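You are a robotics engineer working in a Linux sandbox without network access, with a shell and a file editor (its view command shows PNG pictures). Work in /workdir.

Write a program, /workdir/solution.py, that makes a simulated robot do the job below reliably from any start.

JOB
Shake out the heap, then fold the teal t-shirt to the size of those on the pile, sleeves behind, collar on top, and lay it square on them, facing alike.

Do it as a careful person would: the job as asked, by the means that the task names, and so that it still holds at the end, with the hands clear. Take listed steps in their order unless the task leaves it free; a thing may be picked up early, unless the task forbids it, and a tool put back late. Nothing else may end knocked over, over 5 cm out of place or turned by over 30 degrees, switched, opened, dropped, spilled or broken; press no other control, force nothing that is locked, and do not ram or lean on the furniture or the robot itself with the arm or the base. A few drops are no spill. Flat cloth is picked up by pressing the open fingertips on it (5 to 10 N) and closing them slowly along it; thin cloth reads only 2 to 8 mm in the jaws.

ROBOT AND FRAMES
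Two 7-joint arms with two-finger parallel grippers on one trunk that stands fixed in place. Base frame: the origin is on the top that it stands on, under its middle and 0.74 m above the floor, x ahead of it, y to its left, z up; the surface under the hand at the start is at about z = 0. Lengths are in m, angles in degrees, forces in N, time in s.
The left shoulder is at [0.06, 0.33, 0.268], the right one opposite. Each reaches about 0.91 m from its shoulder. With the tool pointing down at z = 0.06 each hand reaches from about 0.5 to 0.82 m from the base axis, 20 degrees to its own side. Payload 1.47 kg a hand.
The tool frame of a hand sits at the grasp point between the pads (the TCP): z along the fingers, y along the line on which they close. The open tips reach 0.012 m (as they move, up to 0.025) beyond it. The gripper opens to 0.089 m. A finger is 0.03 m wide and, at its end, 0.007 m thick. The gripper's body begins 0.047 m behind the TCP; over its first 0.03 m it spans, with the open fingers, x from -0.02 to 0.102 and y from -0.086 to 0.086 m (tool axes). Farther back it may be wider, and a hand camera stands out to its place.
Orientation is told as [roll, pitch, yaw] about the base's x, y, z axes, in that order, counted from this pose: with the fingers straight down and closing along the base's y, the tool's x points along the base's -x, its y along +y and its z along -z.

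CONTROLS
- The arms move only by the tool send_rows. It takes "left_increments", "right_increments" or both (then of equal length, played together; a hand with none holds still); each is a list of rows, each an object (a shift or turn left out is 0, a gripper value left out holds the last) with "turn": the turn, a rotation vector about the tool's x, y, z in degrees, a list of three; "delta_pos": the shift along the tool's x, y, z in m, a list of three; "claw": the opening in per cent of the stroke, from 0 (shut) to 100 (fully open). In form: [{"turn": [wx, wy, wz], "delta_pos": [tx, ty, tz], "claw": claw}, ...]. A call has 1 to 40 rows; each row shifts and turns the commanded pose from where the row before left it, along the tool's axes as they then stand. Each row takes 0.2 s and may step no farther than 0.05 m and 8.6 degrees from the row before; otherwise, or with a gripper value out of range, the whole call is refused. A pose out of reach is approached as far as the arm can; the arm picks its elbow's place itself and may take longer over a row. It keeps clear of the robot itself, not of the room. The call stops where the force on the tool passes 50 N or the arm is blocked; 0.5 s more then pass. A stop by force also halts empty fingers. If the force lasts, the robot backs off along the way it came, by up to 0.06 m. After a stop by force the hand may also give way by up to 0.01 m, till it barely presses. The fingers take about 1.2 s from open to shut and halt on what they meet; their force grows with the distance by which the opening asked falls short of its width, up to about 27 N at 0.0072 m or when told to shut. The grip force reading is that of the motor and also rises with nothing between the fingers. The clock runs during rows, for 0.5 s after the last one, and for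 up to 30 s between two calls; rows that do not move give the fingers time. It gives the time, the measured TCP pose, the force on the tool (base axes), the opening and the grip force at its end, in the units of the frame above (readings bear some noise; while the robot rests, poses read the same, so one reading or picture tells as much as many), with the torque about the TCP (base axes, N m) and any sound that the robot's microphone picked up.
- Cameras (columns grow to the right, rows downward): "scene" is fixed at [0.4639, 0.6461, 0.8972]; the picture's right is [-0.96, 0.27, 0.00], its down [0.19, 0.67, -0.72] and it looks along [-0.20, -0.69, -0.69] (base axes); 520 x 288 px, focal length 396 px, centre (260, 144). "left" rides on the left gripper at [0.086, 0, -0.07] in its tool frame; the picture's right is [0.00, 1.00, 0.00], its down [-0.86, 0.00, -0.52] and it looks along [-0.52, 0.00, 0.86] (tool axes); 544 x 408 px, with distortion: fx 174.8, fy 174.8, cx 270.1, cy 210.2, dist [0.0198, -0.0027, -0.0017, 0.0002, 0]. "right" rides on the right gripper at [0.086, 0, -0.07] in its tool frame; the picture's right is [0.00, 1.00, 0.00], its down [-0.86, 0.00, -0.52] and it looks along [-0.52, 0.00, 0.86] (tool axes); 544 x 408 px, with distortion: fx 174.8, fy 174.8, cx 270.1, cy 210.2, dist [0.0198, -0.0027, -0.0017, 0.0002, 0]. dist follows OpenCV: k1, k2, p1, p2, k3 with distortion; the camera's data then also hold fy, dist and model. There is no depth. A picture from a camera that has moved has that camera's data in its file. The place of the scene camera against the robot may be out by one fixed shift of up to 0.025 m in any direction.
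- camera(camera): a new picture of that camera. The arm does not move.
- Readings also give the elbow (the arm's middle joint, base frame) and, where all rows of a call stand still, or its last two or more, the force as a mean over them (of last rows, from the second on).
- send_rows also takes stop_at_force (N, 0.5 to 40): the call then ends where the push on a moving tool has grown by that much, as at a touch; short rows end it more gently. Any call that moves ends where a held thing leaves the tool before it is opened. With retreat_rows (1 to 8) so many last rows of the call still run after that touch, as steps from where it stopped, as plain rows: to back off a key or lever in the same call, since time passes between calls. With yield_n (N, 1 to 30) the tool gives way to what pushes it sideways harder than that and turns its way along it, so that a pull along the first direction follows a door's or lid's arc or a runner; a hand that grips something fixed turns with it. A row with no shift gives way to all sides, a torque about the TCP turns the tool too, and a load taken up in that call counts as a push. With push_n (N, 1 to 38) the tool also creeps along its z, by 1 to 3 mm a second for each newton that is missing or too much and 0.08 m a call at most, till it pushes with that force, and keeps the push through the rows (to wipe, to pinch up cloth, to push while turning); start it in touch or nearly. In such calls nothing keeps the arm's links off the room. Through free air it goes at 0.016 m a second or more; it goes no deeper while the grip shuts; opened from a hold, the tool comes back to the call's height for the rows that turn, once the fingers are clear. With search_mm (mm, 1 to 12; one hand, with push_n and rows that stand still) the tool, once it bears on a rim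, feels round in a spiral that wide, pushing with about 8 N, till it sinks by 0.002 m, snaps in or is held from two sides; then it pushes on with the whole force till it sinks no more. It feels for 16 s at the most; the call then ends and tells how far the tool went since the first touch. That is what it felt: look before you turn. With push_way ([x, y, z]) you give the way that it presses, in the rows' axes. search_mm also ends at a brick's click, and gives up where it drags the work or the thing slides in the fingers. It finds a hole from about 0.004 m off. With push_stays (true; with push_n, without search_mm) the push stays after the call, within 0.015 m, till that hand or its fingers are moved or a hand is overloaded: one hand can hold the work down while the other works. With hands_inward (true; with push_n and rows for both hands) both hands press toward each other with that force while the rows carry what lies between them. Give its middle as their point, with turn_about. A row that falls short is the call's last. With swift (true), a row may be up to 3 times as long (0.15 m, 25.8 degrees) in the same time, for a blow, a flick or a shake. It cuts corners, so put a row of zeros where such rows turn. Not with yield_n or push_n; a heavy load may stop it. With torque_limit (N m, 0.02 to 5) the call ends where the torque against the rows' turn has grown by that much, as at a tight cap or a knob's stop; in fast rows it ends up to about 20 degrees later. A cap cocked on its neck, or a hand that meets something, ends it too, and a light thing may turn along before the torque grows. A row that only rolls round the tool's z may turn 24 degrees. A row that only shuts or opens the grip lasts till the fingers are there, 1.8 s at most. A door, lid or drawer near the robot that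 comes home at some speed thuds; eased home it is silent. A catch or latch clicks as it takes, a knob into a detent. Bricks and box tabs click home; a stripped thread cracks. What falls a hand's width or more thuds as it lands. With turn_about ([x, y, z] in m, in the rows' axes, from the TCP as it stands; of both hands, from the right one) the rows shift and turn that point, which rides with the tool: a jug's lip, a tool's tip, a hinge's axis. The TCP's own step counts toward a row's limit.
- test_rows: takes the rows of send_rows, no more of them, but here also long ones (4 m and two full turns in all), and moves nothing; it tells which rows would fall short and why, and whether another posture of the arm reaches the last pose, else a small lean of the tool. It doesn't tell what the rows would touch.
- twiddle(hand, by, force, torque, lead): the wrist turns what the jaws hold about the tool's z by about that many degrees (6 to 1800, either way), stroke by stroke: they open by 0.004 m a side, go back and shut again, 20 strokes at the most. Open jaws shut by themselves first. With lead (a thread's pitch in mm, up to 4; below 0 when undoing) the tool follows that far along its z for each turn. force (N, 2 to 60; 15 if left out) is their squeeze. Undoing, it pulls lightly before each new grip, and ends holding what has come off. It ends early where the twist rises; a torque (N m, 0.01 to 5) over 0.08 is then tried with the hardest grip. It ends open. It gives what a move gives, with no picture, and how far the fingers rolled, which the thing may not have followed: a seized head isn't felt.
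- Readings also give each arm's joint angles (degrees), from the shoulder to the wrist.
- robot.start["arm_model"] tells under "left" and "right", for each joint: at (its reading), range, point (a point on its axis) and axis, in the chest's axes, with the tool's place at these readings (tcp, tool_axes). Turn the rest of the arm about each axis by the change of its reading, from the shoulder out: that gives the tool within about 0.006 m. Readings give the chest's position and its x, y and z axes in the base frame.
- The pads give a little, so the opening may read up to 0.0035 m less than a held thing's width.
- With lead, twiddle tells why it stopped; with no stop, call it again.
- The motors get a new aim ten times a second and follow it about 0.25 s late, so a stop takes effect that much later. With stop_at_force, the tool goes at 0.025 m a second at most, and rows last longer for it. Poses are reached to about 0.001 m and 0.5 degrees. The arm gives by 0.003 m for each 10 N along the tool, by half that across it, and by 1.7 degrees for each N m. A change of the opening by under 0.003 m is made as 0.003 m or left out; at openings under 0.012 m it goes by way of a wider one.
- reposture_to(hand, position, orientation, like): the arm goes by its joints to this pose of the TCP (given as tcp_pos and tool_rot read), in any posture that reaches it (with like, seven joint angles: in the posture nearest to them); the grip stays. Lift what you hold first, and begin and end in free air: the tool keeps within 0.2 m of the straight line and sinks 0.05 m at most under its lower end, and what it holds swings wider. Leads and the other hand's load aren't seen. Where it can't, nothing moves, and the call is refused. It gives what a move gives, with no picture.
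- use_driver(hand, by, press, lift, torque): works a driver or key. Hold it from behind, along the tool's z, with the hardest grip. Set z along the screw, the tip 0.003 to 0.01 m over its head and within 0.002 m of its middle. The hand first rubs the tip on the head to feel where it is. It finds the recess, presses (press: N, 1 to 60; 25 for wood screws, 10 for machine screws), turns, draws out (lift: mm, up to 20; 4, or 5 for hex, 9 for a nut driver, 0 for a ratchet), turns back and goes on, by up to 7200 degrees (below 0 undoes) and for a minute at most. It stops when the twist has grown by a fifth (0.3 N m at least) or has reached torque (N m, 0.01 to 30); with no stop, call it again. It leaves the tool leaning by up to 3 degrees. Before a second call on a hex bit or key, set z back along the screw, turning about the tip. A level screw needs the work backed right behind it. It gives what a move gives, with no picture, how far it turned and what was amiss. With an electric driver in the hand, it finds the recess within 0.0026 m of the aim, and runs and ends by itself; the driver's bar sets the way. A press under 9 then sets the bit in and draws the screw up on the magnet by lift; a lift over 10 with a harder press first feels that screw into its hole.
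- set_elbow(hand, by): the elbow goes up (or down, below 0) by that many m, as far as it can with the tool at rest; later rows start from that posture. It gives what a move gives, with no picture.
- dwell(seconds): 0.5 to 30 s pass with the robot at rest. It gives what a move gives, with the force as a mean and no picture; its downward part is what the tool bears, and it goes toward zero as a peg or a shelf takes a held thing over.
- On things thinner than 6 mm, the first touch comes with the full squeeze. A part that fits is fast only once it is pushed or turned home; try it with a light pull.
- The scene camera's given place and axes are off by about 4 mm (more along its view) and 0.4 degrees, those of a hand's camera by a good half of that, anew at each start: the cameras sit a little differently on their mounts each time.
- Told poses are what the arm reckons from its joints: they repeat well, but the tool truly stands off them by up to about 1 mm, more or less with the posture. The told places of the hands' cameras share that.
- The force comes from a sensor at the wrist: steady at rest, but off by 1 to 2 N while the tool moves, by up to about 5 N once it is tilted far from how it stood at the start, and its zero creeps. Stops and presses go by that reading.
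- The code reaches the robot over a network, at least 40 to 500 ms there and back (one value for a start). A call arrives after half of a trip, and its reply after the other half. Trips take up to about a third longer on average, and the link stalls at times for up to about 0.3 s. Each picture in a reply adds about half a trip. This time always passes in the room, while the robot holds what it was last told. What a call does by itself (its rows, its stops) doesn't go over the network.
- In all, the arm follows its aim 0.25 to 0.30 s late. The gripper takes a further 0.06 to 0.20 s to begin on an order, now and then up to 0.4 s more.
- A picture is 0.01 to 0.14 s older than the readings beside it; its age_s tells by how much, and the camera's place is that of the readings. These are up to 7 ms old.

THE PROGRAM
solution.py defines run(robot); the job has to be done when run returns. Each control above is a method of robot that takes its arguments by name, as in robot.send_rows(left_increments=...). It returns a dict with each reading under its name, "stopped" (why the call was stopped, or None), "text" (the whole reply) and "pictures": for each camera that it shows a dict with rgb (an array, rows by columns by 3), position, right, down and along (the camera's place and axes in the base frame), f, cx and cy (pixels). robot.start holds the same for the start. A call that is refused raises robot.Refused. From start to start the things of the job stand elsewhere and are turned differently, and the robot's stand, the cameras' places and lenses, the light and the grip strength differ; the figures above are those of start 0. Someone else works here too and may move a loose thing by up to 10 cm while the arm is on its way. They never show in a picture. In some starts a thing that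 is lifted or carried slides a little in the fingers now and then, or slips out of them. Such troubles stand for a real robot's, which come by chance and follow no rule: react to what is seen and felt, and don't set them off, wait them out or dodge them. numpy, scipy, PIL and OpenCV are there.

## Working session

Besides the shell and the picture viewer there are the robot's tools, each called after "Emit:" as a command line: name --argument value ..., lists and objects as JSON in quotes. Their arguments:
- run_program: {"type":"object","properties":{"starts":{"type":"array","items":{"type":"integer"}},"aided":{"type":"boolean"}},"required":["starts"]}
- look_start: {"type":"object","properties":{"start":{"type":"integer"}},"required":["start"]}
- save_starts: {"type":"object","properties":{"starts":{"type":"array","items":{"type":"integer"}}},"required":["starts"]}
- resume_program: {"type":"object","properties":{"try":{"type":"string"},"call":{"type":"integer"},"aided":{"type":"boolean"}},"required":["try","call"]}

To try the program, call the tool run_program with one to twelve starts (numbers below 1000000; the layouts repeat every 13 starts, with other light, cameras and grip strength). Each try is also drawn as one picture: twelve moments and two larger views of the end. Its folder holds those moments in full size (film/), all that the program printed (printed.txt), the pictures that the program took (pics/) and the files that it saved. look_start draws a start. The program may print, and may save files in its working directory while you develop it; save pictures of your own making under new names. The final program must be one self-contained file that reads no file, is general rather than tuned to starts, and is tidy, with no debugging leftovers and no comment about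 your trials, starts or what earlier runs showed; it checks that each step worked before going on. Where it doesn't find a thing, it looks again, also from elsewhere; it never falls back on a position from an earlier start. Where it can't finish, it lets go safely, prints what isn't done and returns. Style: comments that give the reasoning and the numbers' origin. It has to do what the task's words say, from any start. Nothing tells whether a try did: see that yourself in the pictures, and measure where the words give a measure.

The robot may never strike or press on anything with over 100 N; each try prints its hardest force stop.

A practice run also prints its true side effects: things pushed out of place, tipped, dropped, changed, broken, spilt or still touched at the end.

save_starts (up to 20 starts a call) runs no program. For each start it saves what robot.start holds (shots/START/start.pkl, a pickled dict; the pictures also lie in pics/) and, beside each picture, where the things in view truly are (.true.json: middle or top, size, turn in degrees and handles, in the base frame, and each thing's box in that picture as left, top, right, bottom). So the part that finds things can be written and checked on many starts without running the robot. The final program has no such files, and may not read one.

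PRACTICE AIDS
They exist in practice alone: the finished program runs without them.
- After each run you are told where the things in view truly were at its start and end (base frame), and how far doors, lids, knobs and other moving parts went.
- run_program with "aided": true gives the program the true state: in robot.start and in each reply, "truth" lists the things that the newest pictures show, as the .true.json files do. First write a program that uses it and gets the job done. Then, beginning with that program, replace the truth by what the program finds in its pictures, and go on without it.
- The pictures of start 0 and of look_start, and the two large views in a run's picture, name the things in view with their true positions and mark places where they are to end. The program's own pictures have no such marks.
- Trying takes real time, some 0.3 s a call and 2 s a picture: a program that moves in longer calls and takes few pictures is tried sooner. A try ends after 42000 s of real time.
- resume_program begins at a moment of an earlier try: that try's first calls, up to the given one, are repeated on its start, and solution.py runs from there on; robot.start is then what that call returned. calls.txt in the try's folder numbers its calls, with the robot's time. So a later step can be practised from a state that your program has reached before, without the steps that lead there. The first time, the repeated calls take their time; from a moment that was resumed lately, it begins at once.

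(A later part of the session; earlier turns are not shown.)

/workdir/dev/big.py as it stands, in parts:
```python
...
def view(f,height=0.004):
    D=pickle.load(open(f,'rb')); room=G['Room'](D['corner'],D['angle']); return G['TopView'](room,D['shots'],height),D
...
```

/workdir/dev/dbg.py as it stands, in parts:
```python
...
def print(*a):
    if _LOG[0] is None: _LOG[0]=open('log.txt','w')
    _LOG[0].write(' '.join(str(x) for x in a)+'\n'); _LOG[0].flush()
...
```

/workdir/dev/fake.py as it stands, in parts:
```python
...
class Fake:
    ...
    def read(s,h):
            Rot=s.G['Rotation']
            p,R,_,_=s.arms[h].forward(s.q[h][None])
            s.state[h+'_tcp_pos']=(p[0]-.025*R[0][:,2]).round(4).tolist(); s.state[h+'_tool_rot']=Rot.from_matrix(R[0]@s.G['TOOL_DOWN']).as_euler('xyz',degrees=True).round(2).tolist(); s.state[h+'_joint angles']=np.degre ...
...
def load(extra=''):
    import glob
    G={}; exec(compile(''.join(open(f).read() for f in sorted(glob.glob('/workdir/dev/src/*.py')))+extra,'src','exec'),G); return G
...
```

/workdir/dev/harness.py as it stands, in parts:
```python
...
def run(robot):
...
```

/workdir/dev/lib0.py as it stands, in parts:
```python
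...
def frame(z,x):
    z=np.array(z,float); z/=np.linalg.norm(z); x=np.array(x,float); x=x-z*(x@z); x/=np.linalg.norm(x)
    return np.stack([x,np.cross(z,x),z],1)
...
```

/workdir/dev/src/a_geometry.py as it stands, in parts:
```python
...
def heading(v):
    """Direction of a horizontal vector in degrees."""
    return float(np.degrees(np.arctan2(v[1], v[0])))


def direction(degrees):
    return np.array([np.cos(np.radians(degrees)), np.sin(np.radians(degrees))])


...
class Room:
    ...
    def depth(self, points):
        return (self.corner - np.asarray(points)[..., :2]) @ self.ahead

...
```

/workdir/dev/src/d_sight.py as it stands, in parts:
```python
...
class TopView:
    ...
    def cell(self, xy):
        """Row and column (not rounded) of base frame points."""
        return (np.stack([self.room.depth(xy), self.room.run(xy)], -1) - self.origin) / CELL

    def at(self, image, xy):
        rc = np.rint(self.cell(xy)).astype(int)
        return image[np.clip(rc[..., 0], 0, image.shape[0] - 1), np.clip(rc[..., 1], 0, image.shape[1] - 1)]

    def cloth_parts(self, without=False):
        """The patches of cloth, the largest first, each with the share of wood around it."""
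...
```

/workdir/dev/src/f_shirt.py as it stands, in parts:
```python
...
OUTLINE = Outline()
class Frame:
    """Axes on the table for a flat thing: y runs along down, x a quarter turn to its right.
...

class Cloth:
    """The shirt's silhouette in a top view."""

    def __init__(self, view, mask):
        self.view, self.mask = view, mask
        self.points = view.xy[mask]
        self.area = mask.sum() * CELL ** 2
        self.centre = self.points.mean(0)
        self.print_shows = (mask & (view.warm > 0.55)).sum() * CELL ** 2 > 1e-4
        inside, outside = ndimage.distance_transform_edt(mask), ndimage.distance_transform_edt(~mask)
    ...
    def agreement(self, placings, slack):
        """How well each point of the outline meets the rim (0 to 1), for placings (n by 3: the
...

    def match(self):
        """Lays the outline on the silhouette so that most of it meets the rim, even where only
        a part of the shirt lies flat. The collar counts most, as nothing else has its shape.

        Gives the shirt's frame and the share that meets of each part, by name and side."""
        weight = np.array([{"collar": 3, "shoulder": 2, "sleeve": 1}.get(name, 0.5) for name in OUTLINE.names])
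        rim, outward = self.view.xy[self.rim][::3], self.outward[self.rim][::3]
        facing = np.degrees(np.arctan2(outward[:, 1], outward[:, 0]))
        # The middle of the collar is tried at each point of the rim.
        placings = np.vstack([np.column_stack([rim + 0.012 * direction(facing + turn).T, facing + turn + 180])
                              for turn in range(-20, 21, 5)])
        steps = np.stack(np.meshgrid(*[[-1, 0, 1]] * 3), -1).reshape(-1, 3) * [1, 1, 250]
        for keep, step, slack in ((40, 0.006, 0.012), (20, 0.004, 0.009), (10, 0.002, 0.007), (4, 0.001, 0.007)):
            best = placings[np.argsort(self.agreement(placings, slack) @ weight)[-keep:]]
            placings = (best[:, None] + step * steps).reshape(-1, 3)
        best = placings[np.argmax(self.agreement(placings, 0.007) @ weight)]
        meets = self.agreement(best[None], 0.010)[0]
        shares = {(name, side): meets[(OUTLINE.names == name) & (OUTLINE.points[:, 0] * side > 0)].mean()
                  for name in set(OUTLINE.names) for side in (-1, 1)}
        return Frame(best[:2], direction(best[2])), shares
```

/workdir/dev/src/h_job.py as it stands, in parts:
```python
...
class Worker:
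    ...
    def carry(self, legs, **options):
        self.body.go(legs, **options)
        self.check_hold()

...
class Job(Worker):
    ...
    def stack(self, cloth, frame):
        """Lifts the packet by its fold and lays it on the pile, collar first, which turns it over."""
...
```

```bash
cd /workdir/dev; cat crop.py mont.py big.py pin.py odd.py why.py st.py fake.py; ls ../runs/009_start6 ../runs/009_start7
```

```text
import sys,os
from PIL import Image, ImageDraw
a=sys.argv[1:]; cols=4; box=(40,0,400,260); z=1
while a[0].startswith('-'):
    if a[0]=='-c': cols=int(a[1])
    if a[0]=='-b': box=eval(a[1])
    if a[0]=='-z': z=float(a[1])
    a=a[2:]
ims=[Image.open(f).convert('RGB').crop(box) for f in a]; ims=[i.resize((int(i.width*z),int(i.height*z)),Image.LANCZOS) for i in ims]; w,h=ims[0].size
W=Image.new('RGB',(w*min(cols,len(ims)),h*((len(ims)+cols-1)//cols)))
for k,(i,f) in enumerate(zip(ims,a)):
    ImageDraw.Draw(i).text((3,h-12),f.split('/')[-2]+' '+os.path.basename(f)[:-4],fill=(255,255,0)); W.paste(i,((k%cols)*w,(k//cols)*h))
W.save('/workdir/dev/m.png')
import sys,os
from PIL import Image, ImageDraw
def mont(files,out,cols=3,w=544):
    ims=[Image.open(f).convert('RGB') for f in files]
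    ims=[i.resize((w,int(i.height*w/i.width)),Image.LANCZOS) for i in ims]
    h=max(i.height for i in ims); rows=(len(ims)+cols-1)//cols
    W=Image.new('RGB',(w*min(cols,len(ims)),h*rows))
    for k,(i,f) in enumerate(zip(ims,files)):
        ImageDraw.Draw(i).text((3,3),os.path.basename(f),fill=(255,255,0))
        W.paste(i,((k%cols)*w,(k//cols)*h))
    W.save(out)
if __name__=='__main__':
    a=sys.argv[1:]; cols=3; w=544
    while a[0].startswith('-'):
        if a[0]=='-c': cols=int(a[1])
        if a[0]=='-w': w=int(a[1])
        a=a[2:]
    mont(a,'/workdir/dev/m.png',cols,w)
import fake,pickle,sys,numpy as np,cv2
from PIL import Image
G=fake.load()
def view(f,height=0.004):
    D=pickle.load(open(f,'rb')); room=G['Room'](D['corner'],D['angle']); return G['TopView'](room,D['shots'],height),D
if __name__=='__main__':
    ims=[]
    for f in sys.argv[1:]:
        D=pickle.load(open('../runs/'+f+'.pkl','rb')); room=G['Room'](D['corner'],D['angle'])
        d,r=np.meshgrid(np.arange(-.02,.42,.0008),np.arange(.1,.68,.0008),indexing='ij'); P=np.dstack([room.place(d[...,None],r[...,None]),np.full(d.shape,.003)])
        im=np.zeros(d.shape+(3,),np.uint8); best=np.zeros(d.shape)
        for p,h in D['shots']:
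            rgb,seen=G['sample'](p,p['rgb'],P,h); ray=p['position']-P; s=seen*ray[...,2]/np.linalg.norm(ray,axis=2); im[s>best]=rgb[s>best]; best=np.maximum(best,s)
        im=np.clip(im*1.5,0,255).astype(np.uint8)
        for x in np.arange(.1,.68,.05): cv2.line(im,(int((x-.1)/.0008),0),(int((x-.1)/.0008),8),(255,0,0))
        ims.append(im)
    if len(ims)%2: ims.append(ims[0]*0)
    Image.fromarray(np.vstack([np.hstack(ims[i:i+2]) for i in range(0,len(ims),2)])).save('m.png')
import sys,glob,numpy as np,fake
G=fake.load()
for f in sorted(glob.glob('/workdir/runs/%s*/state.txt'%sys.argv[1])):
    S=[eval(l,{'array':np.array,'np':np}) for l in open(f)]
    for a,b in zip(S,S[1:]):
        if 'push_n' in b['kw']:
            for h in ('left','right'):
                if h+'_increments' in b['kw']:
                    R=G['Rotation'].from_euler('xyz',b[h+'_tool_rot'],degrees=True).as_matrix()@G['TOOL_DOWN']
                    print(f.split('/')[-2][9:],b['n'],h[0],'dt %.1f'%(b['clock']-a['clock']),'tilt %.0f'%np.degrees(np.arccos(-R[2,2])),'z %.0f>%.1f'%(a[h+'_tcp_pos'][2]*1e3,b[h+'_tcp_pos'][2]*1e3),'Fz %.1f'%b[h+'_wrist_force'][2],'g %.0f>%.1f'%(a[h+'_finger_gap']*1e3,b[h+'_finger_gap']*1e3),end=' ; ')
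    print()
import sys,glob,numpy as np
for f in sorted(glob.glob('/workdir/runs/%s*/state.txt'%sys.argv[1])):
    for l in open(f):
        d=eval(l,{'array':np.array,'np':np})
        for k in d:
            if 'joints allow' not in k and not k.startswith('stopped') and not (k.startswith(('left_','right_','chest')) or k in('n','kw','stopped','clock','truth')): print(f.split('/')[-2],d['n'],k,':',d[k])
        if d['stopped']: print(f.split('/')[-2],d['n'],'STOP',d['stopped'][:150])
def why(b,plan):
    legs=plan.legs; hands=list(legs[0]); ways={h:b.aim[h][None] for h in hands}
    for h in plan.starts: ways[h]=legs[0][h][-1:].copy(); ways[h][0,2]=max(CLEAR,ways[h][0,2])
    for leg in legs:
        n=len(next(iter(leg.values()))); ways={h:np.vstack([w,leg[h] if h in leg else w[[-1]*n]]) for h,w in ways.items()}
    paths=subdivide(np.array(list(ways.values())),0.04,12); B={}; out=[]
    for h,p in zip(hands,paths):
        arm=b.arms[h]; q,nim=arm.follow(plan.starts.get(h,b.joints(h)),p[None]); q=q[0]; balls=B[h]=arm.balls(q); room=b.room; R=Arm.RADII
        depth,z=room.depth(balls),balls[...,2]; o,be=depth-room.SHELF_DEPTH,room.SHELF_HEIGHT-z-np.maximum(.04-.27*depth,0)
        T={'wall':depth-R,'side':1.2-room.run(balls)-R,'shelf':np.where((o>0)&(be>0),np.hypot(o,be),np.maximum(o,be))-R,
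           'post':np.min([from_segment(balls,a,c)-r for a,c,r in room.POST],0)-R,'table':(z-R+.01)[:,:-1],
           'lim':.002*(np.degrees(np.minimum(q-arm.limits[:,0],arm.limits[:,1]-q))-4),'elbow':.002*(np.degrees(q[:,3:4])-34),
           'own':(from_segment(balls,[*arm.base,0],[*arm.base,.3])-.07-R)[:,Arm.WRIST:],'other':from_segment(balls,[*b.arms[OTHER[h]].base,0],[*b.arms[OTHER[h]].base,.3])-.065-R,
           'nimble':nim[0][:,None]-.015,'short':.03-10*np.linalg.norm(arm.forward(q)[0]-p[:,:3],axis=1)[:,None]}
        for k,t in T.items():
            if t.min()<0.008:
                i,j=np.unravel_index(t.argmin(),t.shape); out.append(f"{h} {k}[{j}] {t.min():.3f} at {i}/{len(p)} d{room.depth(p[i]):.2f} r{room.run(p[i]):.2f} z{p[i,2]:.2f} yaw{p[i,3]:.0f} lean{p[i,4:].round()} q{np.degrees(q[i]).round().astype(int).tolist()}")
    for h in HANDS:
        if h not in B: B[h]=b.balls(h)+(0 if h in b.holding else 9)
    n=nearest(B['left'],B['right'])
    if n.min()<0.008: out.append(f'arms {n.min():.3f} at {n.argmin()}/{len(n)}')
    return out
_search=Body.search
def _s(self,steps):
    r=_search(self,steps)
    if r[1]<0.002: print('  WHY',round(float(r[1]),3),'\n      '.join(why(self,r)))
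    return r
Body.search=_s
_jw=Body.joint_way
def _j(self,hand,start,goal,other):
    r=_jw(self,hand,start,goal,other)
    if r is None:
        m,b=self.margins(hand,np.linspace(start,goal,9))
        print('  WHY noway',hand,np.degrees(start).round(),np.degrees(goal).round(),(m*1000).round(),(((b[...,2]-Arm.RADII)[...,Arm.WRIST:].min(-1)-.05)*1000).round(),(nearest(b,other)*1000).round())
    return r
Body.joint_way=_j
import fake,pickle,sys,re,numpy as np
G=fake.load(); R=pickle.load(open('/workdir/dev/rooms.pkl','rb'))
def states(run): return [eval(l,{'array':np.array,'np':np}) for l in open(f'/workdir/runs/{run}/state.txt')]
def body(run,st):
    i=int(run.split('start')[1])%13; r=fake.Fake(i,G); b=G['Body'](r); b.room=G['Room'](R[i]['corner'],R[i]['angle']); b.reading.update(st); b.aim={h:b.measured(h) for h in G['HANDS']}; return b
if __name__=='__main__':
    import glob
    for run in ['006_start9']+[f'007_start{s}' for s in (0,1,2,3,4,5,6,7,8,10,11,12)]:
        for st in states(run):
            b=body(run,st); stop=st['stopped'] and 'limit' in st['stopped']
            for h in G['HANDS']:
                B=b.balls(h); d=b.room.depth(B)-G['Arm'].RADII; k=d.argmin()
                if (stop and h in st['stopped']) or d.min()<0.006:
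                    ax=G['pose_axes'](b.aim[h]); 
                    print(run,st['n'],h,'STOP' if stop and h in st['stopped'] else '    ','ball',k,'gap %.3f'%d[k],'tipd %.3f z %.3f'%(b.room.depth(b.aim[h]),b.aim[h][2]),'wall dir in tool',(ax.T@np.r_[b.room.ahead,0]).round(2),'F',st[h+'_wrist_force'],'g',st[h+'_finger_gap'])
"""kinematic stand-in for the robot (no cloth)"""
import pickle,sys,numpy as np
sys.path.insert(0,'/workdir/dev')
class Fake:
    class Refused(Exception): pass
    def __init__(s,i,G):
        s.G=G; s.start=pickle.load(open(f'/workdir/shots/{i}/start.pkl','rb')); s.state={k:v for k,v in s.start.items() if k not in('pictures',)}
        s.arms={h:G['Arm'](s.start['arm_model'][h],np.array(s.start['chest position'])) for h in G['HANDS']}
        s.q={h:s.arms[h].at.copy() for h in s.arms}; s.clock=0; s.render=None
    def send_rows(s,**kw):
        Rot=s.G['Rotation']; n=0
        for h in s.arms:
            rows=kw.get(h+'_increments')
            if not rows: continue
            if 'stop_at_force' in kw: rows=rows[:4]
            n=len(rows); assert n<=40
            p,R,_,_=s.arms[h].forward(s.q[h][None]); R=R[0]; p=p[0]-.025*R[:,2]; P=[]; k=3 if kw.get('swift') else 1
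            for r in rows:
                assert np.linalg.norm(r['delta_pos'])<=0.05*k+1e-9,r; assert np.linalg.norm(r['turn'])<=8.6*k,r
                p=p+R@r['delta_pos']; R=R@Rot.from_rotvec(r['turn'],degrees=True).as_matrix(); P.append(s.G['pose_from'](p+.025*R[:,2],R))
                if 'claw' in r: s.state[h+'_finger_gap']=max(0.004,r['claw']*0.00089)
            q,_=s.arms[h].follow(s.q[h],np.array(P+P[-1:])[None]); s.q[h]=q[0,-1]; s.read(h)
        s.clock+=0.2*n+0.6; s.state['clock']=round(s.clock,1)
        return {**s.state,'pictures':{}}
    def read(s,h):
            Rot=s.G['Rotation']
            p,R,_,_=s.arms[h].forward(s.q[h][None])
            s.state[h+'_tcp_pos']=(p[0]-.025*R[0][:,2]).round(4).tolist(); s.state[h+'_tool_rot']=Rot.from_matrix(R[0]@s.G['TOOL_DOWN']).as_euler('xyz',degrees=True).round(2).tolist(); s.state[h+'_joint angles']=np.degrees(s.q[h]).round(1).tolist()
    def reposture_to(s,hand,position,orientation,like):
        s.clock+=.7+np.abs(np.degrees(s.q[hand])-like).max()/50; s.q[hand]=np.radians(like); s.read(hand); s.state['clock']=round(s.clock,1); s.reposts=getattr(s,'reposts',0)+1
        return {**s.state,'pictures':{}}
    def camera(s,camera):
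        p=dict(s.start['pictures'][camera])
        if camera!='scene':
            t,R,_,_=s.arms[camera].forward(s.q[camera][None]); t,R=t[0],R[0]
            p.update(position=t+R@[0.086,0,-0.095],right=R@[0,1,0],down=R@[-0.856,0,-0.517],along=R@[-0.517,0,0.856])
        if s.render: p['rgb']=s.render(p)
        return {'pictures':{camera:p},'stopped':None}
def load(extra=''):
    import glob
    G={}; exec(compile(''.join(open(f).read() for f in sorted(glob.glob('/workdir/dev/src/*.py')))+extra,'src','exec'),G); return G
def painter(G,polys):
    import cv2
    def render(p):
        im=np.full(p['rgb'].shape,150,np.uint8)
        for poly in polys():
            poly=np.asarray(poly); dense=np.concatenate([np.linspace(poly[i-1],poly[i],12) for i in range(len(poly))])
            u,v,_=G['project'](p,np.column_stack([dense,np.full(len(dense),.003)]))
            cv2.fillPoly(im,[np.clip(np.stack([u,v],1),-3000,3000).astype(np.int32)],(35,125,115))
        return im
    return render
../runs/009_start6:
calls.txt
film
film.png
log.txt
pics
printed.txt
solution.py
state.txt
v01_bad_pile.pkl
v01_bad_pile.png
v02_view.pkl
v02_view.png
v03_view.pkl
v03_view.png
v04_view.pkl
v04_view.png
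v05_view.pkl
v05_view.png
v06_view.pkl
v06_view.png

../runs/009_start7:
calls.txt
film
film.png
log.txt
pics
printed.txt
solution.py
state.txt
v01_view.pkl
v01_view.png
v02_view.pkl
v02_view.png
v03_view.pkl
v03_view.png
v04_view.pkl
v04_view.png
```

View /workdir/dev/m.png

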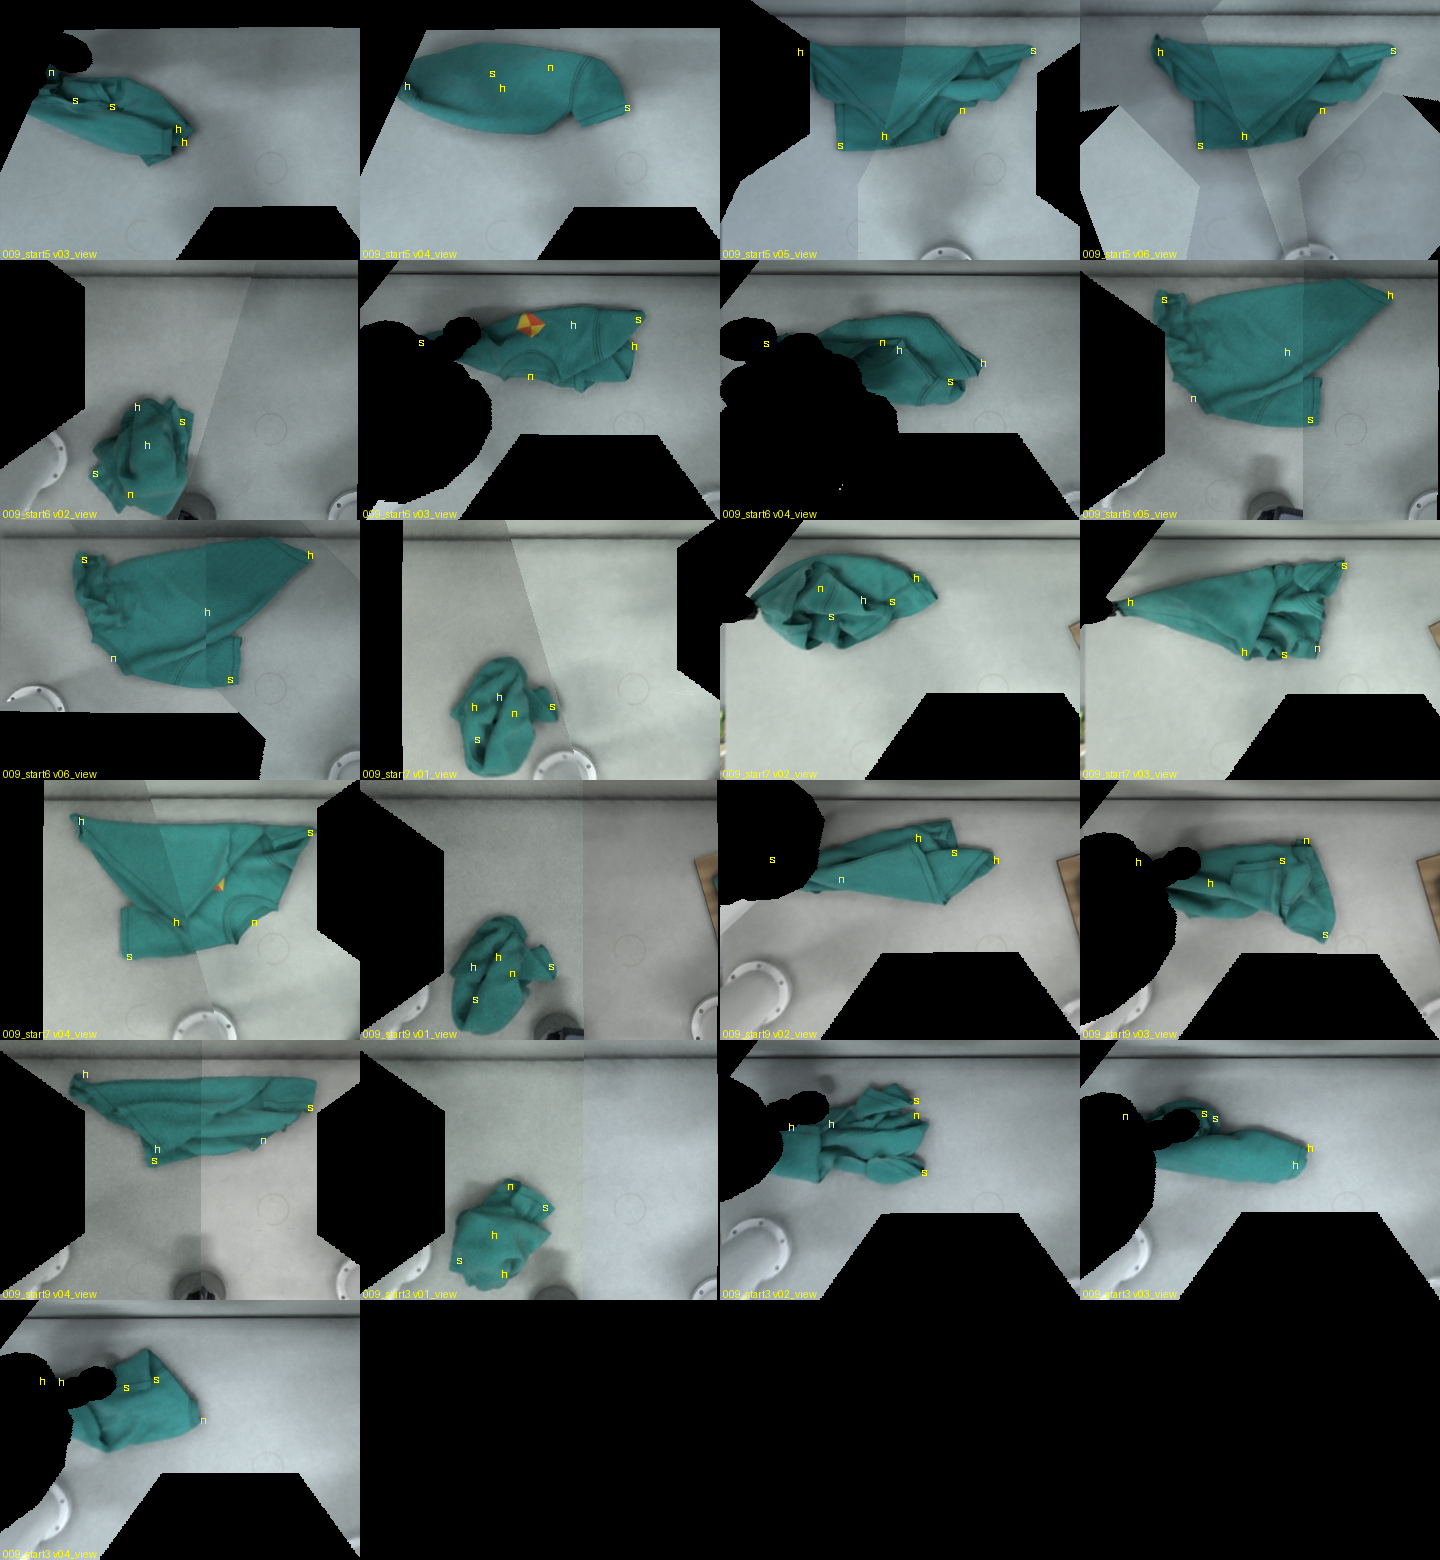

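```bash
cd /workdir/dev; grep -h "spread\|match" ../runs/009_start{5,6,7,9}/log.txt | cut -c1-250; grep -h "view " ../runs/009_start{5,6,7}/log.txt | sed 's/.*open/open/' | tr '\n' ';'; echo; python3 - <<'E'
import pickle,numpy as np,fake
G=fake.load(); R=pickle.load(open('rooms.pkl','rb')); P=pickle.load(open('piles.pkl','rb'))
for i in range(13):
    room=G['Room'](R[i]['corner'],R[i]['angle']); c,yaw=P[i]; f=G['Frame'](c,-G['direction'](yaw+90)); L=np.array([.06,.33]); Rb=np.array([.06,-.33])
    t=lambda p:'(%.2f %.2f)'%(room.depth(p),room.run(p))
    cs=[f.at(x,y) for x in(-.065,.065) for y in(-.1,.1)]
    print(i,'L',t(L),'R',t(Rb),'post',t([0,0]),'pile',t(c),'turn %.0f'%G['wrap'](yaw+90-room.angle),'dL',[round(float(np.linalg.norm(p-L)),2) for p in cs],'dR',[round(float(np.linalg.norm(p-Rb)),2) for p in cs])
print([ (t['name'],{k:v for k,v in t.items() if k not in('name','box')}) for t in R[0]['T'].values()])
E
```

```text
    match cloth=A0.024 print0 frame=(0.400 0.361 0.000) 57.5 meets=coll 0.79 0.85 shou 0.30 0.00 slee 0.00 0.00 side 0.00 0.00 hem 0.00 0.00
    plan what=spreading the shirt margin=0.025 cost=5.432 cpu 11
    spread  | h (0.242 0.329 0.009) (0.074 0.159 0.020) (0.260 0.241 0.001) (0.069 0.626 0.011) n (0.190 0.484 0.002) open 0.48 top 0.044
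    match cloth=A0.067 print0 frame=(0.261 0.389 0.000) 18.7 meets=coll 0.58 0.77 shou 0.91 0.60 slee 0.03 0.13 side 0.08 0.00 hem 0.00 0.00
    match cloth=A0.028 print0 frame=(0.425 0.317 0.000) 37.7 meets=coll 0.95 0.81 shou 0.36 0.57 slee 0.00 0.00 side 0.00 0.00 hem 0.00 0.00
    plan what=spreading the shirt margin=0.010 cost=19.030 cpu 7
    spread  | h (0.153 0.413 0.002) (0.040 0.620 0.003) (0.288 0.461 0.001) (0.047 0.168 0.008) n (0.246 0.226 0.009) open 0.62 top 0.035
    match cloth=A0.090 print0 frame=(0.238 0.212 0.000) -45.5 meets=coll 0.61 0.81 shou 0.85 0.89 slee 0.10 0.21 side 0.00 0.71 hem 0.00 0.21
    match cloth=A0.027 print0 frame=(0.408 0.195 0.000) -77.5 meets=coll 0.91 0.91 shou 0.27 0.15 slee 0.00 0.00 side 0.00 0.00 hem 0.00 0.00
    plan what=spreading the shirt margin=0.015 cost=6.915 cpu 6
    spread  | h (0.253 0.353 0.012) (0.053 0.162 0.024) (0.323 0.258 0.003) (0.075 0.621 0.011) n (0.255 0.507 0.002) open 0.6 top 0.03
    match cloth=A0.087 print0 frame=(0.262 0.513 0.000) 40.0 meets=coll 0.95 0.96 shou 0.93 0.97 slee 0.42 0.24 side 0.69 0.00 hem 0.04 0.00
    match cloth=A0.027 print0 frame=(0.400 0.176 0.000) -96.6 meets=coll 0.85 0.52 shou 0.98 0.02 slee 0.10 0.00 side 0.00 0.00 hem 0.00 0.00
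    plan what=spreading the shirt margin=0.002 cost=14.659 cpu 6
    plan what=spreading the shirt margin=0.002 cost=14.396 cpu 7
    plan what=spreading the shirt margin=0.002 cost=14.331 cpu 9
    spread  | h (0.039 0.170 0.012) (0.189 0.314 0.011) (0.104 0.619 0.002) (0.210 0.307 0.004) n (0.170 0.525 0.002) open 0.41 top 0.042
    match cloth=A0.056 print0 frame=(0.162 0.552 0.000) 33.9 meets=coll 0.91 0.80 shou 0.97 0.49 slee 0.51 0.00 side 0.00 0.00 hem 0.00 0.00
    plan what=spreading the shirt margin=0.009 cost=14.249 cpu 14
open 0.19 top 0.11 -> v01_view;open 0.26 top 0.066 -> v02_view;open 0.27 top 0.073 -> v03_view;open 0.4 top 0.047 -> v04_view;open 0.48 top 0.044 -> v05_view;open 0.48 top 0.044 -> v06_view;open 0.2 top 0.108 -> v02_view;open 0.35 top 0.044 -> v03_view;open 0.36 top 0.048 -> v04_view;open 0.62 top 0.035 -> v05_view;open 0.62 top 0.035 -> v06_view;open 0.2 top 0.11 -> v01_view;open 0.31 top 0.076 -> v02_view;open 0.38 top 0.052 -> v03_view;open 0.6 top 0.03 -> v04_view;
0 L (0.50 0.07) R (0.39 0.73) post (0.50 0.41) pile (0.40 0.97) turn -12 dL [1.0, 0.94, 0.88, 0.81] dR [0.34, 0.31, 0.23, 0.18]
1 L (0.47 0.41) R (0.50 1.07) post (0.54 0.74) pile (0.32 0.79) turn 24 dL [0.48, 0.48, 0.35, 0.36] dR [0.4, 0.22, 0.46, 0.31]
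2 L (0.44 0.06) R (0.44 0.72) post (0.50 0.39) pile (0.34 0.92) turn 2 dL [0.94, 0.93, 0.81, 0.8] dR [0.33, 0.27, 0.24, 0.14]
3 L (0.39 0.08) R (0.51 0.73) post (0.51 0.39) pile (0.44 0.93) turn -2 dL [0.93, 0.93, 0.8, 0.8] dR [0.32, 0.27, 0.23, 0.14]
4 L (0.47 0.07) R (0.38 0.73) post (0.49 0.41) pile (0.40 0.95) turn 23 dL [0.92, 0.97, 0.79, 0.85] dR [0.26, 0.33, 0.13, 0.24]
5 L (0.52 0.45) R (0.38 1.10) post (0.51 0.79) pile (0.31 0.86) turn 1 dL [0.56, 0.48, 0.46, 0.36] dR [0.25, 0.18, 0.35, 0.31]
6 L (0.36 0.07) R (0.49 0.72) post (0.48 0.38) pile (0.25 0.93) turn -10 dL [0.97, 0.91, 0.85, 0.79] dR [0.44, 0.29, 0.39, 0.2]
7 L (0.49 0.41) R (0.46 1.07) post (0.54 0.74) pile (0.25 0.86) turn 27 dL [0.58, 0.58, 0.46, 0.46] dR [0.38, 0.18, 0.41, 0.24]
8 L (0.49 0.12) R (0.46 0.78) post (0.54 0.45) pile (0.24 0.86) turn -7 dL [0.88, 0.81, 0.77, 0.68] dR [0.35, 0.18, 0.33, 0.13]
9 L (0.39 0.07) R (0.46 0.73) post (0.48 0.39) pile (0.23 0.82) turn 16 dL [0.83, 0.84, 0.7, 0.71] dR [0.37, 0.24, 0.31, 0.13]
10 L (0.38 0.06) R (0.52 0.71) post (0.51 0.37) pile (0.24 0.85) turn -16 dL [0.91, 0.83, 0.8, 0.7] dR [0.42, 0.24, 0.4, 0.2]
11 L (0.49 0.04) R (0.37 0.69) post (0.49 0.37) pile (0.33 0.90) turn 4 dL [0.95, 0.93, 0.82, 0.8] dR [0.3, 0.28, 0.19, 0.16]
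12 L (0.39 0.07) R (0.48 0.72) post (0.50 0.38) pile (0.23 0.86) turn 30 dL [0.85, 0.91, 0.72, 0.79] dR [0.4, 0.32, 0.31, 0.19]
[('teal t-shirt', {'centre': [0.168, 0.09, 0.032], 'corners': [[0.063, 0.128, 0.005], [0.223, -0.018, 0.004], [0.269, 0.071, 0.011], [0.137, 0.211, 0.012]], 'top_z': 0.108, 'own_corners': [[0.254, 0.09, 0.002], [0.175, 0.084, 0.001], [0.137, 0.195, 0.001], [0.211, 0.007, 0.001]], 'lies_open': 0.2, 'neck': [0.084, 0.132, 0.002]})]
```

```bash
cd /workdir/dev; python3 big.py 009_start7/v04_view 009_start6/v06_view 009_start5/v06_view 009_start7/v03_view; ls ../runs/009_start7/film ../runs/009_start7/pics | head -60 | tr '\n' ' '
```

```text
../runs/009_start7/film: 00_0s.png 01_12s.png 02_23s.png 03_38s.png 04_52s.png 05_63s.png 06_68s.png 07_84s.png 08_96s.png 09_113s.png 10_127s.png 11_142s.png  ../runs/009_start7/pics: 000_left.json 000_left.png 000_right.json 000_right.png 000_scene.json 000_scene.png 005_left.json 005_left.png 006_right.json 006_right.png 011_right.json 011_right.png 013_right.json 013_right.png 018_left.json 018_left.png 019_right.json 019_right.png 033_right.json 033_right.png 052_right.json 052_right.png 071_left.json 071_left.png 072_right.json 072_right.png 
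```

View /workdir/dev/m.png

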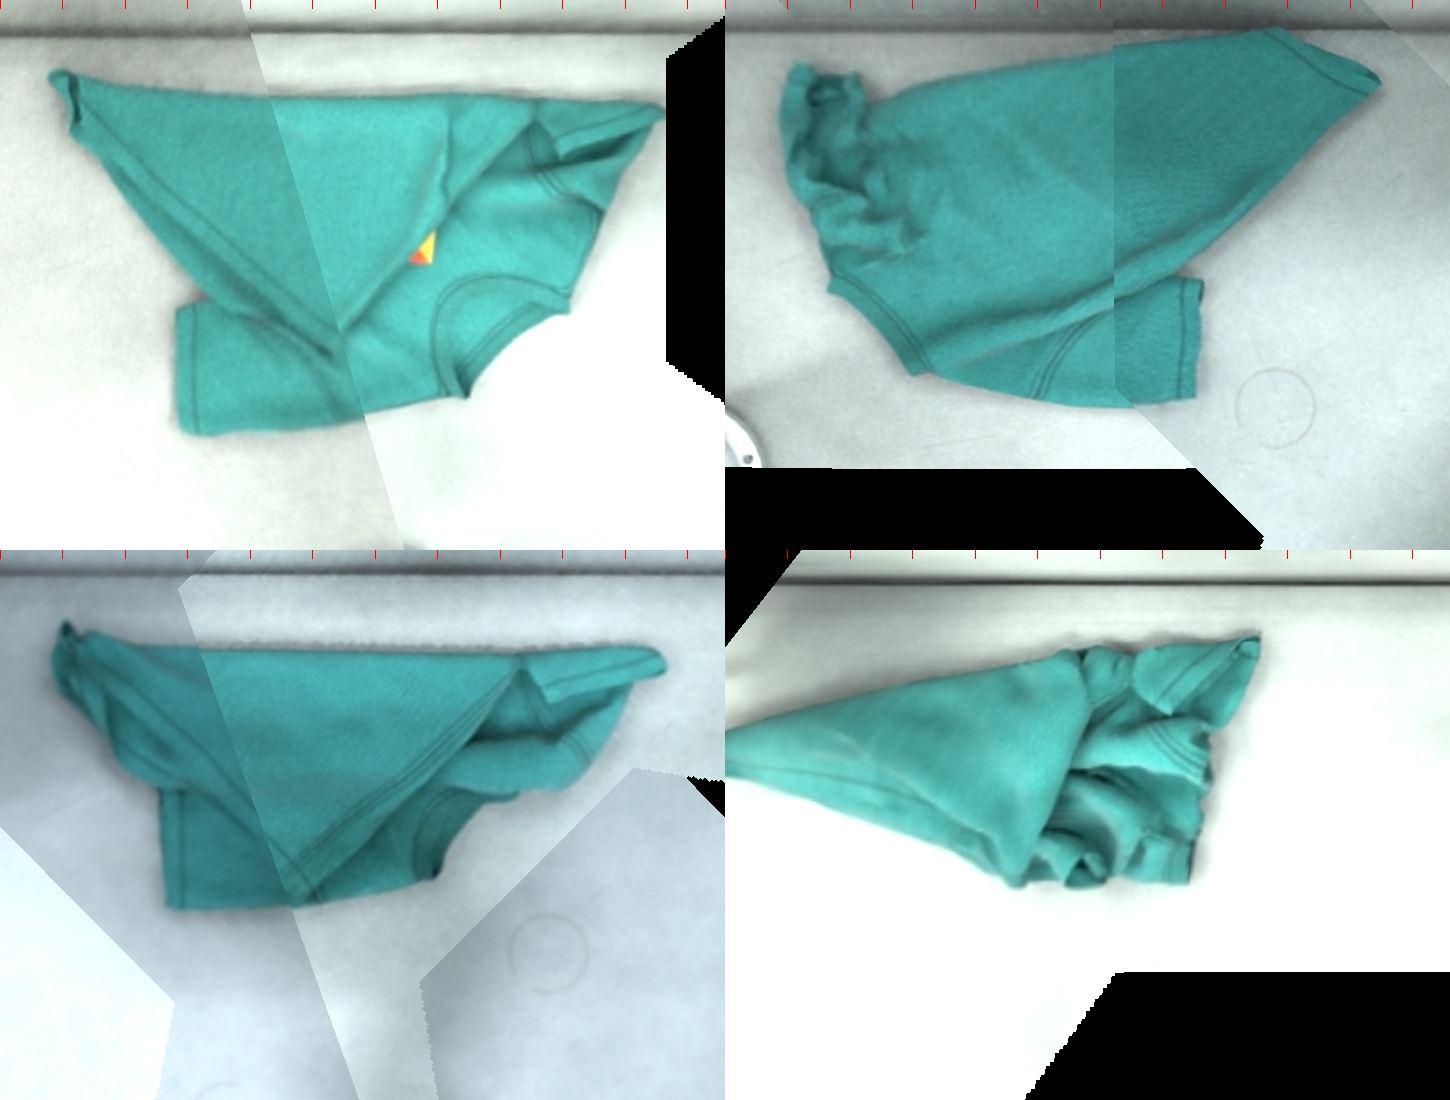

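```bash
cd /workdir/dev
mkdir -p old/c5; cp src/*.py fake2.py old/c5/; python3 pin.py 009 | cut -c1-420; ls ../runs/007_start0 | tr '\n' ' '; tail -n 60 ../runs/009_start7/log.txt | cut -c1-150 | grep -v plan | tail -50
```

```text
0 19 l dt 4.1 tilt 36 z 46>29.0 Fz 10.8 g 50>0.0 ; 
10 19 l dt 7.2 tilt 36 z 47>30.6 Fz 7.9 g 50>4.0 ; 10 31 l dt 8.9 tilt 0 z 43>28.8 Fz 7.2 g 50>6.7 ; 10 43 l dt 9.5 tilt 0 z 43>27.7 Fz 6.6 g 50>3.2 ; 10 51 r dt 7.8 tilt 12 z 46>29.6 Fz 7.0 g 40>0.0 ; 
11 17 l dt 8.5 tilt 36 z 47>32.1 Fz 8.4 g 50>5.3 ; 11 31 l dt 4.7 tilt 0 z 43>29.9 Fz 6.9 g 50>6.3 ; 
12 17 l dt 11.6 tilt 12 z 46>29.2 Fz 7.2 g 50>3.2 ; 
2 17 l dt 6.9 tilt 36 z 47>29.8 Fz 8.4 g 50>5.1 ; 
3 19 l dt 10.3 tilt 24 z 47>30.2 Fz 6.3 g 50>6.8 ; 3 31 l dt 9.3 tilt 12 z 46>29.4 Fz 6.4 g 50>3.2 ; 3 43 l dt 5.1 tilt 12 z 46>28.7 Fz 6.7 g 50>7.6 ; 
4 19 l dt 12.8 tilt 36 z 47>28.9 Fz 7.4 g 50>2.3 ; 
5 46 l dt 12.9 tilt 36 z 47>30.5 Fz 7.4 g 50>2.4 ; 5 59 l dt 4.8 tilt 12 z 46>31.4 Fz 6.0 g 50>8.0 ; 5 71 l dt 6.6 tilt 24 z 47>30.6 Fz 6.7 g 50>3.2 ; 5 79 r dt 8.2 tilt 0 z 44>27.3 Fz 7.5 g 40>2.0 ; 5 101 l dt 3.4 tilt 24 z 47>33.2 Fz -0.9 g 50>0.0 ; 
6 27 l dt 8.5 tilt 36 z 47>31.8 Fz 8.3 g 50>2.5 ; 6 41 l dt 8.5 tilt 12 z 47>29.6 Fz 6.7 g 50>4.0 ; 6 49 r dt 7.6 tilt 12 z 46>29.0 Fz 5.7 g 40>3.2 ; 6 69 l dt 8.5 tilt 12 z 46>29.1 Fz 7.7 g 50>0.0 ; 
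7 20 l dt 8.0 tilt 36 z 48>30.4 Fz 7.2 g 50>1.9 ; 7 33 l dt 8.8 tilt 24 z 47>30.4 Fz 7.5 g 50>1.9 ; 7 41 r dt 8.4 tilt 12 z 45>30.5 Fz 6.7 g 40>1.6 ; 7 57 l dt 2.4 tilt 24 z 43>37.3 Fz -0.1 g 40>0.0 ; 7 57 r dt 2.4 tilt 12 z 43>36.0 Fz 0.5 g 40>0.0 ; 
8 17 l dt 6.6 tilt 36 z 48>34.7 Fz 10.3 g 50>4.1 ; 
9 17 l dt 5.0 tilt 24 z 47>31.6 Fz 8.0 g 50>4.4 ; 9 29 l dt 4.8 tilt 0 z 43>28.1 Fz 8.2 g 50>2.4 ; 9 37 r dt 7.9 tilt 12 z 46>28.9 Fz 8.8 g 40>2.0 ; 9 53 l dt 8.2 tilt 12 z 45>29.8 Fz 8.0 g 50>2.4 ; 9 65 l dt 8.2 tilt 1 z 44>27.1 Fz 7.5 g 50>2.4 ; 9 73 r dt 3.1 tilt 12 z 46>29.1 Fz 2.5 g 40>0.0 ; 
calls.txt film.png log.txt printed.txt solution.py state.txt v01_survey.pkl v01_survey.png v02_tip.pkl v02_tip.png v03_spread.pkl v03_spread.png v04_flat.pkl v04_flat.png [17] t=26.6 real=73 repost | L (0.458 0.254 0.110) F[0.3, -0.2, -0.7] g40.0
[18] t=29.0 real=126 repost | R (0.148 0.728 0.210) F[-0.1, 0.2, 0.0] g40.0
[19] t=30.5 real=165 | L (0.457 0.255 0.048) F[-0.3, -0.3, 0.8] g49.9
[20] t=38.5 real=460 | L (0.465 0.264 0.030) F[1.6, 0.9, 7.2] g1.9
[21] t=42.2 real=572 | L (0.162 0.577 0.497) F[-0.3, -0.9, -0.9] g1.9
[22] t=44.7 real=625 | L (0.162 0.578 0.497) F[0.3, -0.3, -0.4] g1.9
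    hung  | h (0.139 0.535 0.183) (0.108 0.609 0.144) (0.144 0.629 0.224) (0.199 0.549 0.284) n (0.131 0.635 0.381) open 0.12 top 0.492
[23] t=48.5 real=730 | L (0.137 0.087 0.051) F[0.1, -0.5, -0.1] g1.9
    trailed  | h (0.130 0.287 0.010) (0.086 0.392 0.009) (0.133 0.344 0.029) (0.162 0.222 0.001) n (0.107 0.200 0.051) open 0.31 top 0.076
[24] t=52.0 real=832 repost | R (0.161 0.550 0.300) F[0.1, 0.0, 0.1] g40.0
    view cloth=A0.047 print0 seen=0.975 | h (0.130 0.287 0.010) (0.086 0.392 0.009) (0.133 0.344 0.029) (0.162 0.222 0.001) n (0.107 0.200 0.051) open
    length length=0.332
[26] t=54.2 real=875 | L (0.138 0.089 0.051) F[-0.1, 0.0, -0.3] g30.0
[27] t=55.6 real=897 | L (0.133 0.074 0.112) F[-0.3, -0.1, -0.2] g30.0
[28] t=57.1 real=901 | L (0.133 0.074 0.112) F[0.1, -0.2, -0.1] g40.0
[29] t=60.8 real=910 repost | L (0.382 -0.043 0.210) F[0.0, 0.4, 0.0] g40.0
[30] t=63.1 real=914 repost | R (0.148 0.729 0.209) F[0.0, 0.1, -0.1] g40.0
[31] t=66.3 real=921 repost | L (0.120 0.405 0.113) F[0.2, -0.5, -0.3] g40.0
[32] t=68.4 real=926 | L (0.121 0.408 0.047) F[-0.2, -0.2, -0.4] g49.9
[33] t=77.2 real=1055 | L (0.121 0.416 0.030) F[-1.0, 1.4, 7.5] g1.9
[34] t=80.5 real=1106 | L (0.168 0.574 0.498) F[-0.2, -0.6, -0.6] g1.9
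[35] t=83.7 real=1137 | L (0.169 0.574 0.496) F[-0.2, -0.2, -0.7] g1.9
    hung  | h (0.245 0.650 0.228) (0.162 0.614 0.460) (0.229 0.650 0.128) (0.130 0.664 0.020) n (0.216 0.537 0.026) open 0.14 top 0.499
[36] t=88.2 real=1195 | L (0.139 0.090 0.055) F[-0.2, -0.4, -0.1] g1.9
    trailed  | h (0.234 0.327 0.011) (0.134 0.102 0.026) (0.237 0.407 0.018) (0.059 0.528 0.008) n (0.226 0.474 0.003) open 0.38 top 0.052
[37] t=90.4 real=1225 repost | R (0.161 0.550 0.300) F[0.2, 0.3, -0.1] g40.0
    view cloth=A0.053 print0 seen=0.998 | h (0.234 0.327 0.011) (0.134 0.101 0.026) (0.237 0.407 0.018) (0.059 0.528 0.008) n (0.226 0.474 0.003) open
    length length=0.432
[39] t=96.0 real=1312 repost | R (0.068 0.508 0.114) F[0.0, -0.2, 0.3] g40.0
[40] t=97.5 real=1337 | L (0.139 0.090 0.055) F[-0.1, -0.3, -0.1] g1.9 | R (0.068 0.509 0.045) F[-0.1, -0.5, 0.2] g40.0
[41] t=105.9 real=1450 | R (0.065 0.510 0.030) F[0.2, 1.1, 6.7] g1.6
[42] t=109.0 real=1485 | L (0.364 0.166 0.418) F[-0.2, -0.1, -0.4] g1.9 | R (0.368 0.602 0.419) F[0.0, 0.5, 0.3] g1.6
[43] t=111.4 real=1507 | L (0.364 0.133 0.420) F[-0.7, -0.9, -0.3] g1.9 | R (0.369 0.633 0.423) F[0.0, 1.3, 0.8] g1.6
    stretched width=0.461
[44] t=112.8 real=1520 | L (0.363 0.144 0.418) F[-0.4, -0.7, -0.4] g1.9 | R (0.369 0.623 0.424) F[0.0, 0.8, 0.9] g1.6
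[45] t=115.6 real=1550 | L (0.362 0.144 0.418) F[-0.2, -0.5, -0.3] g1.9 | R (0.370 0.623 0.424) F[0.1, 0.6, 0.7] g1.6
[46] t=119.7 real=1599 | L (0.068 0.150 0.043) F[-0.4, -0.1, -0.2] g1.9 | R (0.068 0.617 0.044) F[-0.1, -0.1, 0.8] g1.6
[47] t=122.3 real=1627 | L (0.068 0.149 0.043) F[-0.5, 0.1, 0.0] g30.0 | R (0.067 0.617 0.044) F[-0.1, -0.2, 0.7] g29.5
[48] t=124.5 real=1642 | L (0.078 0.138 0.112) F[-0.2, -0.1, 0.4] g30.0 | R (0.078 0.611 0.112) F[-0.2, -0.3, 0.8] g29.5
[49] t=126.8 real=1648 | L (0.078 0.138 0.112) F[-0.6, 0.0, 0.3] g40.0 | R (0.078 0.611 0.112) F[-0.1, 0.0, 0.7] g39.6
    spread  | h (0.253 0.353 0.012) (0.053 0.162 0.024) (0.323 0.258 0.003) (0.075 0.621 0.011) n (0.255 0.507 0.002) open 0.6 top 0.03
[50] t=129.6 real=1654 repost | L (0.234 0.291 0.300) F[0.0, -0.1, -0.1] g40.0
[51] t=131.4 real=1658 repost | R (0.145 0.571 0.282) F[-0.1, 0.7, 0.4] g39.6
    view cloth=A0.087 print0 seen=0.995 | h (0.253 0.353 0.012) (0.053 0.162 0.024) (0.323 0.258 0.003) (0.075 0.621 0.011) n (0.255 0.507 0.002) open
    match cloth=A0.087 print0 frame=(0.262 0.513 0.000) 40.0 meets=coll 0.95 0.96 shou 0.93 0.97 slee 0.42 0.24 side 0.69 0.00 hem 0.04 0.00
[54] t=135.5 real=1669 repost | R (0.165 0.570 0.114) F[-0.1, 0.5, 0.1] g39.6
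[55] t=138.1 real=1675 repost | L (0.282 0.422 0.113) F[0.1, -0.1, -0.2] g40.0
[56] t=139.4 real=1683 | L (0.282 0.422 0.043) F[-0.3, -0.3, -0.7] g40.0 | R (0.165 0.569 0.043) F[0.1, 0.3, 0.4] g39.6
[57] t=141.8 real=1714 | L (0.275 0.403 0.037) F[0.0, -0.5, -0.1] g0.0 | R (0.150 0.556 0.036) F[-0.1, 0.4, 0.5] g0.0
END the right hand holds no cloth
```

```bash
cd /workdir/dev; python3 - <<'E'
import re
p='src/f_shirt.py'; s=open(p).read()
a=s.index('    def match(self):')
s=s[:a]+'''    def match(self):
        """The side of the shirt that lies flattest."""
        return max((self.match_side(side) for side in (-1, 1)), key=lambda match: match.score)

    def match_side(self, side):
        """Lays the outline on the silhouette so that most of one side meets the rim. Collar,
        shoulder and sleeve count most, as folds may mimic the straight parts."""
        own = OUTLINE.points[:, 0] * side > 0
        weights = {"collar": (2, 2), "shoulder": (1, 2), "sleeve": (0.3, 1.5), "side": (0, 0.7), "hem": (0.3, 0.7)}
        weight = np.array([weights[name][int(mine)] for name, mine in zip(OUTLINE.names, own)])
        rim, outward = self.view.xy[self.rim][::3], self.outward[self.rim][::3]
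        facing = np.degrees(np.arctan2(outward[:, 1], outward[:, 0]))
        # The middles of collar and cuff are tried at each point of the rim.
        placings = []
        for mark in ([0, 0.012], [side * 0.225, 0.147]):
            k = np.argmin(np.linalg.norm(OUTLINE.points - mark, axis=1))
            for turn in range(-20, 21, 5):
                down = facing + turn + 90 - heading(OUTLINE.normals[k])
                offset = OUTLINE.points[k, 0] * direction(down - 90) + OUTLINE.points[k, 1] * direction(down)
                placings.append(np.column_stack([rim - offset.T, down]))
        placings = np.vstack(placings)
        steps = np.stack(np.meshgrid(*[[-1, 0, 1]] * 3), -1).reshape(-1, 3) * [1, 1, 250]
        for keep, step, slack in ((60, 0.006, 0.014), (30, 0.004, 0.011), (10, 0.002, 0.009), (4, 0.001, 0.009)):
            best = placings[np.argsort(self.agreement(placings, slack) @ weight)[-keep:]]
            placings = (best[:, None] + step * steps).reshape(-1, 3)
        best = placings[np.argmax(self.agreement(placings, 0.009) @ weight)]
        meets = self.agreement(best[None], 0.012)[0]
        return Match(Frame(best[:2], direction(best[2])), side, meets @ weight / weight.sum(),
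                     {name: meets[(OUTLINE.names == name) & own].mean() for name in weights})
'''
s=s.replace('''class Cloth:
''','''# The shirt's frame; the sign of x on the side that was matched; how well the outline meets the
# rim in all (0 to 1), and for each part of that side.
Match = namedtuple("Match", "frame side score parts")


class Cloth:
''')
open(p,'w').write(s)
E
cat > mt.py <<'E'
"""mt.py pkl... : overlay of the match"""
import fake,pickle,sys,numpy as np,cv2,time
from PIL import Image
G=fake.load(); ims=[]
for f in sys.argv[1:]:
    D=pickle.load(open(f,'rb')); room=G['Room'](D['corner'],D['angle']); v=G['TopView'](room,D['shots'])
    parts=[m for m,w in v.cloth_parts(room.run(v.xy)>.72) if w<.2]
    if not parts: continue
    c=G['Cloth'](v,parts[0]); t=time.time(); m=c.match(); O=G['OUTLINE']; im=np.clip(v.rgb*1.3,0,255).astype(np.uint8)
    for p in O.points:
        r,k=v.cell(m.frame.at(*p)); cv2.circle(im,(int(round(k)),int(round(r))),1 if p[0]*m.side>0 else 0,(255,0,0),-1)
    im=np.ascontiguousarray(im[:260,70:390])
    cv2.putText(im,f.split('/')[-2][:3]+'/'+f.split('/')[-2][9:]+' '+f.split('/')[-1][:3]+' A%.3f s%.2f p%d'%(c.area,m.score,c.print_shows),(2,240),0,.45,(255,0,255),1)
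    cv2.putText(im,' '.join('%.2f'%x for x in m.parts.values()),(2,255),0,.45,(255,0,255),1); ims.append(im)
n=5
while len(ims)%n: ims.append(ims[0]*0)
Image.fromarray(np.vstack([np.hstack(ims[i:i+n]) for i in range(0,len(ims),n)])).save('m.png')
E
ls ../runs/007*/v0[34]*.pkl | tr '\n' ' ' | sed 's/..\/runs\/007_start//g'; python3 mt.py ../runs/007*/v*spread.pkl ../runs/009_start5/v06_view.pkl ../runs/009_start6/v06_view.pkl ../runs/009_start7/v04_view.pkl ../runs/009_start9/v04_view.pkl ../runs/009_start7/v01_view.pkl ../runs/007*/v*flat.pkl
```

```text
0/v03_spread.pkl 0/v04_flat.pkl 1/v03_tip.pkl 1/v04_tip.pkl 10/v03_spread.pkl 10/v04_spread.pkl 11/v03_spread.pkl 12/v03_spread.pkl 12/v04_spread.pkl 2/v03_spread.pkl 3/v03_spread.pkl 3/v04_spread.pkl 4/v03_spread.pkl 5/v03_spread.pkl 5/v04_flat.pkl 6/v03_spread.pkl 6/v04_spread.pkl 7/v03_spread.pkl 7/v04_spread.pkl 8/v03_spread.pkl 8/v04_spread.pkl 
```

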